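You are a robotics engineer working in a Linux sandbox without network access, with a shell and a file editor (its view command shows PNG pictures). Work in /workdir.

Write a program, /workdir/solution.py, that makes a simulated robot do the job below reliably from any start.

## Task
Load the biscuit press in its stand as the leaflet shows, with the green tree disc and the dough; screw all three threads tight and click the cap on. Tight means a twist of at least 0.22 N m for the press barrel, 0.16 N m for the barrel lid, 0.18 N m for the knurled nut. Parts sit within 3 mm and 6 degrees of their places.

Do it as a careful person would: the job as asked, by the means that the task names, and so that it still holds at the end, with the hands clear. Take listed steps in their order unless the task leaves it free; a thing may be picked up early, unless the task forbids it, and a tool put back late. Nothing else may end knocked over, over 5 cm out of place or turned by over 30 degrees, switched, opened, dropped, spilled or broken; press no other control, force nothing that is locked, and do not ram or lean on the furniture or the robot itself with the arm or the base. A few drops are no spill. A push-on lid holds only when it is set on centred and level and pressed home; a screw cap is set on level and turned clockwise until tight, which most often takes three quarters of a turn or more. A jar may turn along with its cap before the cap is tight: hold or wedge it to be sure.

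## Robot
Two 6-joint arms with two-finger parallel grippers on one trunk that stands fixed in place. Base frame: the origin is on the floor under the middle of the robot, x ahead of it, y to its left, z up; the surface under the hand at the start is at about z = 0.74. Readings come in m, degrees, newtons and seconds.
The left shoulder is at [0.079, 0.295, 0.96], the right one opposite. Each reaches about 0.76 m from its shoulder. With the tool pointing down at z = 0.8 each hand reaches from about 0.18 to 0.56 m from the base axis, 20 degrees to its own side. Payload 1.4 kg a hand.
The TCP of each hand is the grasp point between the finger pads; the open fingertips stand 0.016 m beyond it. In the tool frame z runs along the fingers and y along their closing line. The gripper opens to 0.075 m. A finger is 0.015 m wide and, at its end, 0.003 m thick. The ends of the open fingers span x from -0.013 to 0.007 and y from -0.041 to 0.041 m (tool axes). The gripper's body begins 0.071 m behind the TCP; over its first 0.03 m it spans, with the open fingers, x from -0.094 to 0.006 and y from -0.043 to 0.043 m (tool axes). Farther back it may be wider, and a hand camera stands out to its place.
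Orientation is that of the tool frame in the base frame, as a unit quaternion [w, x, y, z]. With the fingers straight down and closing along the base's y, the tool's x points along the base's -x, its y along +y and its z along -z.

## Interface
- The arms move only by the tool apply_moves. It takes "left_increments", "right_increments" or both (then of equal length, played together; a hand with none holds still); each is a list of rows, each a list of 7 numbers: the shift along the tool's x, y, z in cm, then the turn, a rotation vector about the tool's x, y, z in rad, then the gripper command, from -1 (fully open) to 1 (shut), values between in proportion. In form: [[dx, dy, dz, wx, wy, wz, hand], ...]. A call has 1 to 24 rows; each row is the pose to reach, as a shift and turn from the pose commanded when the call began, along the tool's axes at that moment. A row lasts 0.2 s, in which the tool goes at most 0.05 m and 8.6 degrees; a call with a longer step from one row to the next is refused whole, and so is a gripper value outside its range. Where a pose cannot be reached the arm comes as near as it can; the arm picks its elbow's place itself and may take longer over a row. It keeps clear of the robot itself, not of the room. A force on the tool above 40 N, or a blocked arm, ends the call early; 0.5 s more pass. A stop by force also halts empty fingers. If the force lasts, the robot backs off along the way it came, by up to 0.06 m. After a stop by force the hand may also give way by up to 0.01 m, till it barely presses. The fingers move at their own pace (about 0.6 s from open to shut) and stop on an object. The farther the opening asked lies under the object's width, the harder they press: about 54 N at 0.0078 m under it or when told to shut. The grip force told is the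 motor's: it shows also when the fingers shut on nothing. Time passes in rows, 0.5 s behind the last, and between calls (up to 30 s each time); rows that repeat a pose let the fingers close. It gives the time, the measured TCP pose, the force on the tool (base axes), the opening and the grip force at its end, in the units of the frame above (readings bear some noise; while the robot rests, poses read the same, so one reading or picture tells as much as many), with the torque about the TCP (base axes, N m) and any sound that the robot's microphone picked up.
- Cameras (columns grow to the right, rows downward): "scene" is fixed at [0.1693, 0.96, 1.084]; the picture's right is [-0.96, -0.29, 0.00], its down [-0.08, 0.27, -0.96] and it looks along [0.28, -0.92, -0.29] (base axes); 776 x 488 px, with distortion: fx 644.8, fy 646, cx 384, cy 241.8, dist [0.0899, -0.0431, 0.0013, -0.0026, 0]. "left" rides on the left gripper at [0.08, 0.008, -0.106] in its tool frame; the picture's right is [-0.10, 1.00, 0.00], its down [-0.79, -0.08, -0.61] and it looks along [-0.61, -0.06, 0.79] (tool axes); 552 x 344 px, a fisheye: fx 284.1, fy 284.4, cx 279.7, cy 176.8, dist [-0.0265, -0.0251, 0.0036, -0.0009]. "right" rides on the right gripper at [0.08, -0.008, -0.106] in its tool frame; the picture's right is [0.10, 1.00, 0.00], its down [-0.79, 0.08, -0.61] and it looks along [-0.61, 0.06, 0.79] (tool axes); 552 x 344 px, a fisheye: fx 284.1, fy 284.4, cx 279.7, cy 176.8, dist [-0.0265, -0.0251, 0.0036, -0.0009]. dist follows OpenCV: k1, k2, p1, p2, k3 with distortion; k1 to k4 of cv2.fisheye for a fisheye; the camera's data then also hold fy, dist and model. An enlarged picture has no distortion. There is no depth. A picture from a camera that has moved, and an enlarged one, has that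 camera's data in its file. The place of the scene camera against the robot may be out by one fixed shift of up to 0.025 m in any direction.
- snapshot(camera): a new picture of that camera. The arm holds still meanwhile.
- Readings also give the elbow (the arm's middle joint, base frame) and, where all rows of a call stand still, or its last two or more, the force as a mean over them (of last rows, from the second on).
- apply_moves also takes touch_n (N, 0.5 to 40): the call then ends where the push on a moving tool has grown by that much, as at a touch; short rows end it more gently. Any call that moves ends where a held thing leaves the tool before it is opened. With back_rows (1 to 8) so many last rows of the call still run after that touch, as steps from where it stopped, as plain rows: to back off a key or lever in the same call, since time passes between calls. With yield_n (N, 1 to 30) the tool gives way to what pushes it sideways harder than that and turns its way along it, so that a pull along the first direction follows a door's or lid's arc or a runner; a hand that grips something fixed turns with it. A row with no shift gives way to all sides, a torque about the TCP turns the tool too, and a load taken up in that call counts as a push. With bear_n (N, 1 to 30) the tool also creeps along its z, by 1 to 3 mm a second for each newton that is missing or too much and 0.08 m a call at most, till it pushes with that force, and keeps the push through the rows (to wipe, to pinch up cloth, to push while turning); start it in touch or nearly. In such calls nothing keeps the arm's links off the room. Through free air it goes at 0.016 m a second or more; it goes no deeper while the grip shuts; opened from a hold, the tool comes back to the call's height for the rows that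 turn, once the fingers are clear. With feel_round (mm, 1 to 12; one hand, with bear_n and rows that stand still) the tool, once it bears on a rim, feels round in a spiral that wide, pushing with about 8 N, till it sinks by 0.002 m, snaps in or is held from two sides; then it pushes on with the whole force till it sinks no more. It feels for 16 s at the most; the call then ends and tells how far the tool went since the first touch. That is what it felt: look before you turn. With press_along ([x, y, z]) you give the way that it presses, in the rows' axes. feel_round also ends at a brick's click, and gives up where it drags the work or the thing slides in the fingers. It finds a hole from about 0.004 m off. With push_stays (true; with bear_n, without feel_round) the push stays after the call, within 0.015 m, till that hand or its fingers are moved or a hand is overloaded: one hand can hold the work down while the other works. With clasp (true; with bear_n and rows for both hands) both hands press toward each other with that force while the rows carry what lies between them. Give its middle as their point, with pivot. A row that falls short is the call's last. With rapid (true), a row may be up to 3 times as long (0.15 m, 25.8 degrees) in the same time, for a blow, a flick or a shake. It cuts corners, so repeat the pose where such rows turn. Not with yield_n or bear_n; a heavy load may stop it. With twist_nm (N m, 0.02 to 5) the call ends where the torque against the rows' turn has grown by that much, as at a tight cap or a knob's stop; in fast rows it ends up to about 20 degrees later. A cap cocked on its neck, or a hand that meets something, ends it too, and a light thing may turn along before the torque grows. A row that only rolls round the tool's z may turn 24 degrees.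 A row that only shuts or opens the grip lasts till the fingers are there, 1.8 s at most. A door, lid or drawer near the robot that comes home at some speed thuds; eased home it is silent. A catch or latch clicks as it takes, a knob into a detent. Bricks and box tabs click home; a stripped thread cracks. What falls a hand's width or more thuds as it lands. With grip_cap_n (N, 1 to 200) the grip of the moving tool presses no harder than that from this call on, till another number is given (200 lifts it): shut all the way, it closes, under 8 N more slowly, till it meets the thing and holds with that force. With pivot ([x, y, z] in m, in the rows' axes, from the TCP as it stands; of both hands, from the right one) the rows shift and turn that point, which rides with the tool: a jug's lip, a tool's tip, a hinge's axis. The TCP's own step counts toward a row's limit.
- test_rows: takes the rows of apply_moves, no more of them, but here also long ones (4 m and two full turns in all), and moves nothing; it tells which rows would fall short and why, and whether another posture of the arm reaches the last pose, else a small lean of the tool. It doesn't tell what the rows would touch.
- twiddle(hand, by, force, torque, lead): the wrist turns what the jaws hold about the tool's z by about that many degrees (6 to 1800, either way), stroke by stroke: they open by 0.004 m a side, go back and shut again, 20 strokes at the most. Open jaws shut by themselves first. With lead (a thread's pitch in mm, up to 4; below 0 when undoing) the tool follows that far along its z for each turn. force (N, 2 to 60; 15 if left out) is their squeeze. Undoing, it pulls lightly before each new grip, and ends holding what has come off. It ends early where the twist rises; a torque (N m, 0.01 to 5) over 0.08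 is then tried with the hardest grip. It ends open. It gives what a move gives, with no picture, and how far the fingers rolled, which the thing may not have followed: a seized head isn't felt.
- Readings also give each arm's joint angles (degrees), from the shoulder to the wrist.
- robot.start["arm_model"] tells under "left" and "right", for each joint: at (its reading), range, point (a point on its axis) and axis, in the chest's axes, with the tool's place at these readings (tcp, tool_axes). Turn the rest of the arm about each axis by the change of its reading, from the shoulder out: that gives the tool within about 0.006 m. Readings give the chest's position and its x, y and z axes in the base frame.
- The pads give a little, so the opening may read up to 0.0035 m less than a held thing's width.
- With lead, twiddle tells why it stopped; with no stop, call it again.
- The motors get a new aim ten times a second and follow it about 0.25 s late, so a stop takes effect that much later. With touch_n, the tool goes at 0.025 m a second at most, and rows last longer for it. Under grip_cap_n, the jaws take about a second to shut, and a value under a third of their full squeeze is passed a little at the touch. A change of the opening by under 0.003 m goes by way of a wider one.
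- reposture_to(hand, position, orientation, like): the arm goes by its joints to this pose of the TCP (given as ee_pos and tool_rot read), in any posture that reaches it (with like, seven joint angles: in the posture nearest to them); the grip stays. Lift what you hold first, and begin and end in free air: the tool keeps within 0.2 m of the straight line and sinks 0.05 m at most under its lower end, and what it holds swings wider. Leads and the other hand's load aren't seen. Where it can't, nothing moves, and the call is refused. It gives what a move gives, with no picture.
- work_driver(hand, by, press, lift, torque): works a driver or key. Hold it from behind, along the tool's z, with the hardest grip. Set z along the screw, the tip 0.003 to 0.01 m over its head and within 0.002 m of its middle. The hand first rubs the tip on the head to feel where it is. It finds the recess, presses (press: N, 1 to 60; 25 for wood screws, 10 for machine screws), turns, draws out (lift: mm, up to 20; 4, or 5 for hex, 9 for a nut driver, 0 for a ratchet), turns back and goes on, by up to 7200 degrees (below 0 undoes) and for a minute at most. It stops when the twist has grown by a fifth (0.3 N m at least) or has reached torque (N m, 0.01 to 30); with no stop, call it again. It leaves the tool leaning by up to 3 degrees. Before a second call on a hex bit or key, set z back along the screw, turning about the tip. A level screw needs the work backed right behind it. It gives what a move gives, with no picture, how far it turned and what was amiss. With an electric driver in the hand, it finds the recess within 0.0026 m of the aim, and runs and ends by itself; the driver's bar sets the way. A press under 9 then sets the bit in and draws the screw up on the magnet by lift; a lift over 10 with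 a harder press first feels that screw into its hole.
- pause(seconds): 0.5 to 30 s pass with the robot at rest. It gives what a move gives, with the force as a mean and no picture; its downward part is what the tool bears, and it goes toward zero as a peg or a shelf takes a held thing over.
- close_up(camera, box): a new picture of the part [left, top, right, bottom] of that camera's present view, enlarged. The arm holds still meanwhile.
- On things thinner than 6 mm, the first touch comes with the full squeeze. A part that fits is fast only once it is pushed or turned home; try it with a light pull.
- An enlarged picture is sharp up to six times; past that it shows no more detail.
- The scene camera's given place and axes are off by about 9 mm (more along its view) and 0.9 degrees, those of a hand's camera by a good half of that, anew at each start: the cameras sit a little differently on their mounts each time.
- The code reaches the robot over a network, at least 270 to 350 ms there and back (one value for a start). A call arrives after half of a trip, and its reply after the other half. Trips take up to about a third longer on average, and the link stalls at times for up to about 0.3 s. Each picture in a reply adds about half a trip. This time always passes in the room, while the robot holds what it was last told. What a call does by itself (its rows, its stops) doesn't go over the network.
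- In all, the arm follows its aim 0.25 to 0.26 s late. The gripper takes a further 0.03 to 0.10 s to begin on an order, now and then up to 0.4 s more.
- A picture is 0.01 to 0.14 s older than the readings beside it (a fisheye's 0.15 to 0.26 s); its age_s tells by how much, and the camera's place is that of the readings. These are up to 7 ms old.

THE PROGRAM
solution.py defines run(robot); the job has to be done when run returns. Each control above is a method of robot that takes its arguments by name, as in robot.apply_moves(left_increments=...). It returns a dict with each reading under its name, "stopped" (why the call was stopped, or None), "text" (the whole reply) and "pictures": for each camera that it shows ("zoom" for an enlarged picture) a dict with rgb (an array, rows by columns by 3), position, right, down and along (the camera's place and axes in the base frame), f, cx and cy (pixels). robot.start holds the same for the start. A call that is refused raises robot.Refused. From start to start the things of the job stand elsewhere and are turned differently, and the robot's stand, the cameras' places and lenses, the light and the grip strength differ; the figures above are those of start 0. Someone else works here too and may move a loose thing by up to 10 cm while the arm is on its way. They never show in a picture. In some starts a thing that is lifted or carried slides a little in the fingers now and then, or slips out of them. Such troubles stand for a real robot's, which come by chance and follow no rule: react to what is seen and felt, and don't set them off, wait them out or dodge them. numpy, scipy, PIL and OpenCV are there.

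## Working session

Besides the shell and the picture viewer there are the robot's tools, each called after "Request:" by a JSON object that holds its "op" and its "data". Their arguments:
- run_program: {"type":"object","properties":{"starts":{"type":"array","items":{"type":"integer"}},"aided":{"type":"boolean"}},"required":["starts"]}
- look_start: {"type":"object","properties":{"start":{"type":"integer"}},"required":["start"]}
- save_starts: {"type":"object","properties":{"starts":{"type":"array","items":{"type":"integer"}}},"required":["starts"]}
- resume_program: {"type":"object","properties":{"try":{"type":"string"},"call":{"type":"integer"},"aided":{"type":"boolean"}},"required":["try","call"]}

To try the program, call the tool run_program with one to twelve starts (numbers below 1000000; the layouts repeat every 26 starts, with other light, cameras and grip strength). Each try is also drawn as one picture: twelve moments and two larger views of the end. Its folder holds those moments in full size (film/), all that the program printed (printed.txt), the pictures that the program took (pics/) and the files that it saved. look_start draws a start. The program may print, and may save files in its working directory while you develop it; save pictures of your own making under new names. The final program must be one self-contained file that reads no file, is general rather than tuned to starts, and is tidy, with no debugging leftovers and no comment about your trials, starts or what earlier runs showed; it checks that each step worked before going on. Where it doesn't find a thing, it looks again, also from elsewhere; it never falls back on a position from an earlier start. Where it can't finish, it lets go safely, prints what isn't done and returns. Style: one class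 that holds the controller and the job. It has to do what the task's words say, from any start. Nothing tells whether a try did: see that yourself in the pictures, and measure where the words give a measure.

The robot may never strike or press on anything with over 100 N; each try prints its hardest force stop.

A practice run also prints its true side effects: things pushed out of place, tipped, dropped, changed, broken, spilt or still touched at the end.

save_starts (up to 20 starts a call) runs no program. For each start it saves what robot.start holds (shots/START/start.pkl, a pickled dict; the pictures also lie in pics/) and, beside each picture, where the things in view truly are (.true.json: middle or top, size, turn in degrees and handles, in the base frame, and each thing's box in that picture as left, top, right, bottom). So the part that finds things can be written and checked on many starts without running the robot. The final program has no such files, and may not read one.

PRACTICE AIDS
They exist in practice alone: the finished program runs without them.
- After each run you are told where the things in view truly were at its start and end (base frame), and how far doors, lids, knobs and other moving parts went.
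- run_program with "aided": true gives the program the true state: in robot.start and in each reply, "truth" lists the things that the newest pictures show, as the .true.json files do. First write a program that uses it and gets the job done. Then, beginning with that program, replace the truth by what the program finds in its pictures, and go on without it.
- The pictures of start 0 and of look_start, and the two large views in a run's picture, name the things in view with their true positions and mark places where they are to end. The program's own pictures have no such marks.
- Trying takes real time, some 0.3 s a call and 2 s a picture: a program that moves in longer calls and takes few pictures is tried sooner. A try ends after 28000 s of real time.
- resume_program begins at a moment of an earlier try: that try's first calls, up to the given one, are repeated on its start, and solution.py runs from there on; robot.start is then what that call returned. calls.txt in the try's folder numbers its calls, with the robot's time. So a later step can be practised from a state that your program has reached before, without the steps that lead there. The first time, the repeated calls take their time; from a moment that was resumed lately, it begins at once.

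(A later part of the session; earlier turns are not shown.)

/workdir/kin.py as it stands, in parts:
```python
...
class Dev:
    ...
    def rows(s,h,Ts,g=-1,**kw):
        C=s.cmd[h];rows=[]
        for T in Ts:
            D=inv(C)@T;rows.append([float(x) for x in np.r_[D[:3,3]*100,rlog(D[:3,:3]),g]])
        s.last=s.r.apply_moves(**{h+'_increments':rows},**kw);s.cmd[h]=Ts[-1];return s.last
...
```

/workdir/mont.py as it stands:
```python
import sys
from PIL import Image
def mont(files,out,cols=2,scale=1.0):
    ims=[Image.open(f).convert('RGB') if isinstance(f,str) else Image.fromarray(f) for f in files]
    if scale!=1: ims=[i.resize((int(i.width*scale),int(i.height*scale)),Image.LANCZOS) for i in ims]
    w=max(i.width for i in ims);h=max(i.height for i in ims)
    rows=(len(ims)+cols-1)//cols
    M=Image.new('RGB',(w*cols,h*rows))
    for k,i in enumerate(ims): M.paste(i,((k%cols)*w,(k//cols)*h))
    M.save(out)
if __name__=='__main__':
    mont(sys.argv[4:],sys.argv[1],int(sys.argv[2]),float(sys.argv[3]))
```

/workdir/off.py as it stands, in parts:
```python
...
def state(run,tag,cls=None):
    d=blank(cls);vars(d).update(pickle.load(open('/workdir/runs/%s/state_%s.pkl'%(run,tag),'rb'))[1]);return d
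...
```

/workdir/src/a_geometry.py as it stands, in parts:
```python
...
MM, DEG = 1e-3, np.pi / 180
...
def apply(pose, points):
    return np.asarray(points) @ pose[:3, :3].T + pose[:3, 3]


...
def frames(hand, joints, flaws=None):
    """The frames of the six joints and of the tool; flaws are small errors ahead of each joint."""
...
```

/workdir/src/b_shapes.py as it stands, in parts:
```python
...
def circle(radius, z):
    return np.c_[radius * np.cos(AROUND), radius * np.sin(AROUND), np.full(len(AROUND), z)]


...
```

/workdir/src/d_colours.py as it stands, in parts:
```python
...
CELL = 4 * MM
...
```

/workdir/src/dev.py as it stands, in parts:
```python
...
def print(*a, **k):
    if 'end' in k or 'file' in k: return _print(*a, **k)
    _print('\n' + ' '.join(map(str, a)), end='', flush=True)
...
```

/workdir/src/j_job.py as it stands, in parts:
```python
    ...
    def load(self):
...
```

```bash
cd /workdir; cat > lx <<'E'
#!/bin/sh
for r in runs/$1*; do echo "## $r"; grep -a '^XX\|^DRAG\|Error\|VIA\|stopped\|reach' $r/log.txt | sed 's/ \+/ /g; s/\[ /[/g; s/\. / /g; s/\.\]/]/g; s/ at \[[^]]*\]//; s/cost 0.0 //; s/ elbow 0//; s/; the commanded.*//; s/XX //' | cut -c1-130 | head -${2:-40}; done
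E
chmod +x lx; ./lx 048_start169 9; ./lx 048_start173 9; ./lx 048_start177 40 | awk 'NR<8 || NR>20'; ./lx '048_start17[0246]'
```

```text
## runs/048_start169
DROP r 6 h 14 disc true [-2 3 26] tilt 26
DRAG disc left pitch 0 way [-11.43 12.95]
DRAG disc left pitch 0 way [-12.69 12.43]
DRAG disc left pitch 0 way [-13.44 11.76]
STOCK disc true [-2 2 25] tilt 20 est False [-17 15 32] 23
not found: disc disc true [-2 2 25] tilt 20
DRAG disc left pitch 0 way [-12.84 13.59]
DRAG disc left pitch 0 way [-12.5 13.21]
DRAG disc left pitch 0 way [-12.66 13.91]
## runs/048_start173
DROP r 11 h 13 disc true [-2 -2 26] tilt 27
DRAG disc right pitch 10 way [-11.46 -13.98]
STOCK disc true [-12 -12 34] tilt 0 est True [-12 -13 32] 0
DROP r 8 h 17 disc true [2 0 25] tilt 22
DRAG disc right pitch 10 way [18.06 5.19]
DRAG disc right pitch 10 way [17.46 3.08]
DRAG disc right pitch 10 way [17.48 2.87]
STOCK disc true [3 1 25] tilt 21 est False [22 4 34] 20
not found: disc disc true [3 1 25] tilt 21
## runs/048_start177
DROP r 8 h 8 disc true [-3 0 26] tilt 27
DRAG disc right pitch 20 way [-17.32 3.69]
DRAG disc right pitch 20 way [-18.57 0.89]
DRAG disc right pitch 20 way [-18.05 0.43]
STOCK disc true [-3 0 25] tilt 24 est False [-22 0 32] 23
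not found: disc disc true [-3 0 25] tilt 24
STOCK disc true [-3 0 25] tilt 24 est False [-22 -1 32] 23
not found: disc disc true [-3 0 25] tilt 24
DRAG disc right pitch 20 way [-17.97 -2.25]
DRAG disc right pitch 20 way [-18.47 -0.39]
DRAG disc right pitch 20 way [-17.91 -0.49]
STOCK disc true [-2 -1 25] tilt 24 est False [-22 -1 32] 23
not found: disc disc true [-2 -1 25] tilt 24
DRAG disc right pitch 20 way [-17.96 -1.78]
DRAG disc right pitch 20 way [-16.92 -7.3 ]
SEATED disc true [-1 1 20] tilt 0
## runs/048_start170
DROP h 105 lid true [79 -91 18] tilt 133
no grip on the lid can bring it to its place lid true [79 -91 18] tilt 133
no grip on the lid can bring it to its place lid true [79 -91 18] tilt 133
no grip on the lid can bring it to its place lid true [79 -91 18] tilt 133
DROP h 95 dough true [149 224 32] tilt 0
GOT dough true [144 223 64] tilt 1
DROP h 44 ring true [28 39 33] tilt 0
GOT ring true [25 39 69] tilt 1
DROP h 54 nut true [-42 -255 6] tilt 0
GOT nut true [-44 -253 41] tilt 1
DROP h 71 cap true [110 -192 13] tilt 0
GOT cap true [110 -192 53] tilt 0
DROP h 54 barrel true [77 155 23] tilt 90
PICK barrel left cost 5.1 pitch 45 tilt 90 VIA [0.48 0.63]
 #327 apply_moves stopped in row 8 (left hand): the held thing left the tool
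the barrel slipped out of the fingers barrel true [113 207 23] tilt 90
PICK barrel left cost 7.1 pitch 45 tilt 90 VIA [0.48 0.61]
GOT barrel true [60 450 79] tilt 1
DROP h 202 bar true [49 -235 9] tilt 16
PICK bar right cost 8.0 pitch 45 tilt 0 VIA [0.52 -0.33]
the bar is not where it was bar true [49 -235 9] tilt 16
PICK bar right cost 8.2 pitch 45 tilt 12 VIA [0.55 -0.33]
the bar is not where it was bar true [49 -235 9] tilt 16
## runs/048_start172
first the nut slipped out of the fingers nut true [72 -291 6] tilt 0
the nut is not where it was nut true [99 -247 6] tilt 0
GOT nut true [96 -246 42] tilt 1
DROP h 88 lid true [84 -176 17] tilt 0
GOT lid true [82 -176 56] tilt 0
DROP h 33 ring true [-97 184 9] tilt 0
GOT ring true [-98 184 46] tilt 1
DROP h 48 barrel true [-60 78 23] tilt 90
no grip on the barrel can bring it to its place barrel true [-60 78 23] tilt 90
no grip on the barrel can bring it to its place barrel true [-60 78 23] tilt 90
no grip on the barrel can bring it to its place barrel true [-60 78 23] tilt 90
DROP h 109 bar true [219 57 4] tilt 0
PICK bar left cost 13.4 pitch 45 tilt 0 VIA [0.32 -0.27]
the fingers missed the bar bar true [218 52 5] tilt 0
PICK bar left cost 16.5 pitch 45 tilt 0 VIA [0.31 -0.31]
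the fingers missed the bar bar true [234 47 4] tilt 0
## runs/048_start174
DROP h 36 ring true [50 -143 9] tilt 0
GOT ring true [49 -144 45] tilt 1
first the dough is not where it was dough true [-33 273 32] tilt 0
GOT dough true [-40 275 70] tilt 1
DROP h 189 cap true [171 -114 13] tilt 0
GOT cap true [169 -115 50] tilt 0
DROP h 58 barrel true [151 -77 45] tilt 0
GOT barrel true [149 -76 80] tilt 1
DROP h 25 bar true [3 -653 4] tilt 0
GOT bar true [2 -653 42] tilt 0
 #283 apply_moves stopped in row 1 (right hand): the held thing left the tool
the bar slipped out of the fingers bar true [45 -689 4] tilt 0
GOT bar true [45 -688 42] tilt 0
 #333 apply_moves the right forearm leant on something, up to 38 N|hardest press of base, trunk or arm so far: 36 N|stopped in row
DROP h 97 nut true [-65 -685 6] tilt 180
GOT nut true [-65 -683 44] tilt 180
first no grip on the plunger can bring it to its place plunger true [-66 -147 13] tilt 97
no grip on the plunger can bring it to its place plunger true [-66 -147 13] tilt 97
no grip on the plunger can bring it to its place plunger true [-66 -147 13] tilt 97
no grip on the plunger can bring it to its place plunger true [-66 -147 13] tilt 97
DROP h 48 lid true [249 -35 33] tilt 19
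GOT lid true [248 -34 68] tilt 19
first no grip on the plunger can bring it to its place plunger true [-66 -147 13] tilt 97
no grip on the plunger can bring it to its place plunger true [-66 -147 13] tilt 97
no grip on the plunger can bring it to its place plunger true [-66 -147 13] tilt 97
no grip on the plunger can bring it to its place plunger true [-66 -147 13] tilt 97
DROP h 43 cap true [-95 -344 13] tilt 180
no grip on the cap can bring it to its place cap true [-95 -344 13] tilt 180
no grip on the cap can bring it to its place cap true [-95 -344 13] tilt 180
no grip on the cap can bring it to its place cap true [-95 -344 13] tilt 180
DROP h 46 ring true [41 -129 9] tilt 0
no grip on the ring can bring it to its place ring true [41 -129 9] tilt 0
no grip on the ring can bring it to its place ring true [41 -129 9] tilt 0
## runs/048_start176
first the nut is not where it was nut true [-58 -105 6] tilt 0
GOT nut true [-60 -105 44] tilt 1
DROP h 163 bar true [-93 -136 4] tilt 0
GOT bar true [-94 -136 43] tilt 0
DROP h 54 barrel true [-116 148 50] tilt 38
not found: barrel barrel true [-116 148 50] tilt 38
not found: barrel barrel true [-116 148 50] tilt 38
```

```bash
cd /workdir; grep -a -B6 'forearm leant' runs/048_start174/log.txt | cut -c1-260; tail -22 runs/048_start174/log.txt | head -0; grep -a -A22 'DROP h 46 ring' runs/048_start174/log.txt | cut -c1-100 | tr '\n' ' ' | tr -s ' '; python3 - <<'E'
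import pickle,glob,numpy as np
for run,n in (('174','plunger'),('174','ring')):
  last=None
  for f in sorted(glob.glob('runs/048_start%s/d/0*.pkl'%run)):
    z=pickle.load(open(f,'rb'))
    if n in z['poses']:
        k=(z['truth'][n]['tilt'],round(float(np.degrees(np.arccos(z['poses'][n][2,2])))/10)*10)
        if k!=last: print(n,f[-8:-4],k,z['truth'][n]['centre'])
        last=k
E
ls runs/048_start174/d | grep 'w03[0-4].*png' | tr '\n' ' '
```

```text
   #321r nut 0.68/2/2.3
   #322 wide right
PICK nut right cost 1.4 pitch 48 at [ 511.78 -303.46  740.08] tilt 0 
   #324r nut 0.79/0/0.9
   #327r nut 0.78/0/0.3 s3.1 s1.4
   width 0.03 60.1
   #333 apply_moves the right forearm leant on something, up to 38 N|hardest press of base, trunk or arm so far: 36 N|stopped in row 20 (right hand): the arm was blocked (forearm on something outside); the commanded pose is now the measured one 
   #334 apply_moves the right forearm leant on something, up to 7 N|hardest press of base, trunk or arm so far: 36 N 
   #335 pause the right forearm leant on something, up to 6 N|hardest press of base, trunk or arm so far: 36 N 
XX DROP h 97 nut true [ -65. -685.    6.] tilt 180
   #338 apply_moves the right forearm leant on something, up to 5 N|hardest press of base, trunk or arm so far: 36 N 
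XX DROP h 46 ring true [ 41. -129. 9.] tilt 0 #535 apply_moves hardest press of base, trunk or arm so far: 36 N #536 apply_moves hardest press of base, trunk or arm so far: 36 N #537 wide right ring #538r barrel 0.35/0/0.9 #539r ring 0.62/0/1.0 #540 apply_moves hardest press of base, trunk or arm so far: 36 N #541r ring 0.66/0/1.2 #542 wide right #543r MISS-barrel 0.05/0/0.1 #545 apply_moves hardest press of base, trunk or arm so far: 36 N #546 wide right barrel #547r barrel 0.76/0/1.1 #548 apply_moves hardest press of base, trunk or arm so far: 36 N #549r ring 0.67/1/1.4 #550 wide right #551r MISS-barrel 0.04/0/0.2 #553 apply_moves hardest press of base, trunk or arm so far: 36 N #554 wide right barrel #555r barrel 0.76/0/0.7 #556 apply_moves hardest press of base, trunk or arm so far: 36 N #557r ring 0.66/0/1.0 #558 wide right plunger 0029 (0, 0) [0.474, 0.006, 0.807]
plunger 0216 (97, 0) [0.401, -0.05, 0.753]
plunger 0217 (97, 100) [0.401, -0.05, 0.753]
ring 0031 (0, 0) [0.444, -0.086, 0.749]
ring 0102 (1, 0) [0.384, -0.191, 0.786]
ring 0110 (0, 0) [0.387, -0.188, 0.749]
w0322.png w0340.png w0343.png w0347.png 
```

```bash
cd /workdir && python3 - <<'E'
from off import *
R=pickle.load(open('runs/048_start174/rows.pkl','rb'))
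for r in R:
    if r['n'] in (332,333):
        print(r['n'],r['by'],(r['q0']/DEG).round(),(r['q']/DEG).round(),len(r['aims']));print((r['aims'][::6]/DEG).round())
        print([ (f[:3,3]).round(2) for f in frames('right',r['q'])[2:]])
E
ls runs/048_start174/film runs/048_start174/pics | head -20; grep -a -B12 '#216' runs/048_start174/log.txt | cut -c1-100 | tr '\n' ' '; python3 mont.py v/a.png 2 0.85 shots/18/pics/*scene.png runs/048_start174/d/w0340.png
```

```text
332 drive [ -1.  35. 131. -36.  89.  -0.] [ -1.  27. 130. -27.  90.  -0.] 8
[[ -1.  34. 131. -35.  89.  -0.]
 [ -1.  27. 130. -28.  90.  -0.]]
[array([ 0.2 , -0.3 ,  1.19]), array([ 0.35, -0.3 ,  0.99]), array([ 0.41, -0.3 ,  0.94]), array([ 0.41, -0.3 ,  0.94]), array([ 0.5 , -0.31,  0.8 ])]
333 drive [ -1.  27. 130. -27.  90.  -0.] [-44.  54.  56.  87.  67. -92.] 22
[[ -1.  24. 130. -23.  90.  -0.]
 [-21.  34. 104.  13.  83. -34.]
 [-42.  47.  76.  50.  76. -71.]
 [-58.  60.  54.  74.  71. -99.]]
[array([ 0.23, -0.46,  1.12]), array([ 0.41, -0.64,  1.09]), array([ 0.39, -0.62,  1.02]), array([ 0.39, -0.62,  1.02]), array([ 0.37, -0.57,  0.86])]
runs/048_start174/film:
00_0s.png
01_49s.png
02_91s.png
03_157s.png
04_224s.png
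05_353s.png
06_489s.png
07_712s.png
08_842s.png
09_1050s.png
10_1241s.png
11_1470s.png

runs/048_start174/pics:
000_left.json
000_left.png
000_right.json
000_right.png
000_scene.json
   width 0.0363 59.8 XX GOT cap true [ 169. -115.   50.] tilt 0    #186r cap 0.55/1/1.5 == checkpoint barrel call 192 time 386.8 real 355    #194l barrel 0.81/1/1.6    #195 wide left PICK barrel right cost 0.0 pitch 50 at [490.67 191.43 740.04] tilt 0     #199r barrel 0.60/1/2.0    #202r barrel 0.58/0/0.3 s1.5    width 0.0442 59.8 XX DROP h 58 barrel true [151. -77.  45.] tilt 0    #215 wide left barrel    #216l MISS-plunger 0.04/0/0.4 
```

View /workdir/v/a.png

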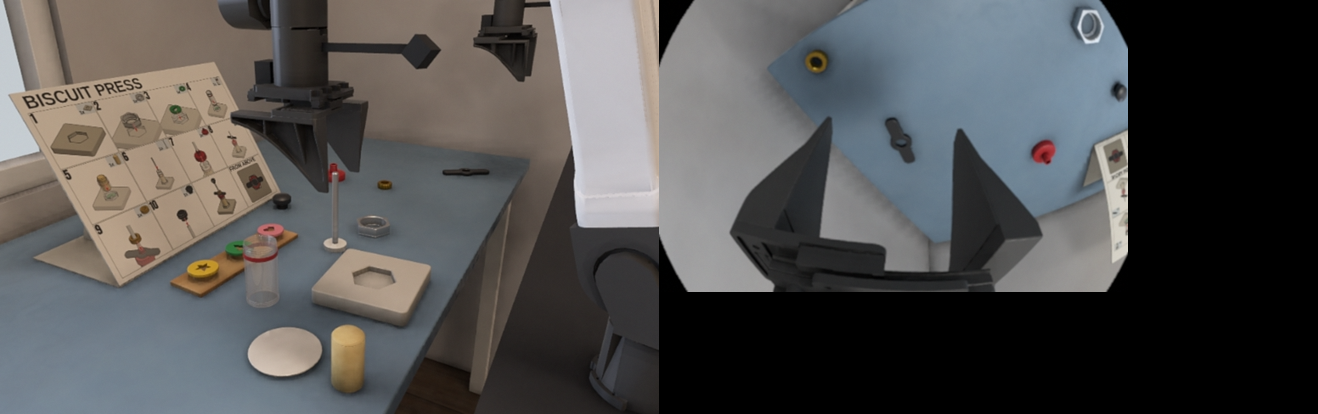

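```bash
cd /workdir; cat > c58.py <<'E'
from off import *
from mont import mont
seen={}
for f in sorted(glob.glob('runs/04[2-8]_*/state_*.pkl')):
    seen[int(f.split('start')[1].split('/')[0])%26]=f
ims=[]
for L,f in sorted(seen.items()):
    d=state(f.split('/')[1],f.split('state_')[1][:-4])
    im=np.dstack([d.bare*np.uint8(120)]*3);im=np.pad(im,((0,0),(70,0),(0,0)));P=lambda p:(int((p[0]-.05)/CELL)+70,int((p[1]+.75)/CELL))
    for r in pickle.load(open(f.split('state_')[0]+'rows.pkl','rb')):
        for q in r['aims'][::3]:
            c=frames(r['hand'],q)
            for T in (c[2],c[3],c[6]): cv2.circle(im,P(T[:3,3]),0,(255,200,0),-1)
    for n in d.things: cv2.circle(im,P(d.pose(n)[:3,3]),4,(255,0,0),-1)
    if hasattr(d,'find_walls'):
        for pose,s in d.find_walls():
            cv2.polylines(im,[np.int32([P(apply(pose,[a*s[0],b*s[1],0])) for a,b in((1,1),(1,-1),(-1,-1),(-1,1))])],True,(0,255,255),2)
    im=im[::-1].copy();cv2.putText(im,str(L),(3,25),0,1,(0,255,0),2);im[:,-1]=im[-1]=255;ims.append(im)
mont(ims,'v/a.png',8,.58)
E
python3 c58.py
```

```text
(no output)
```

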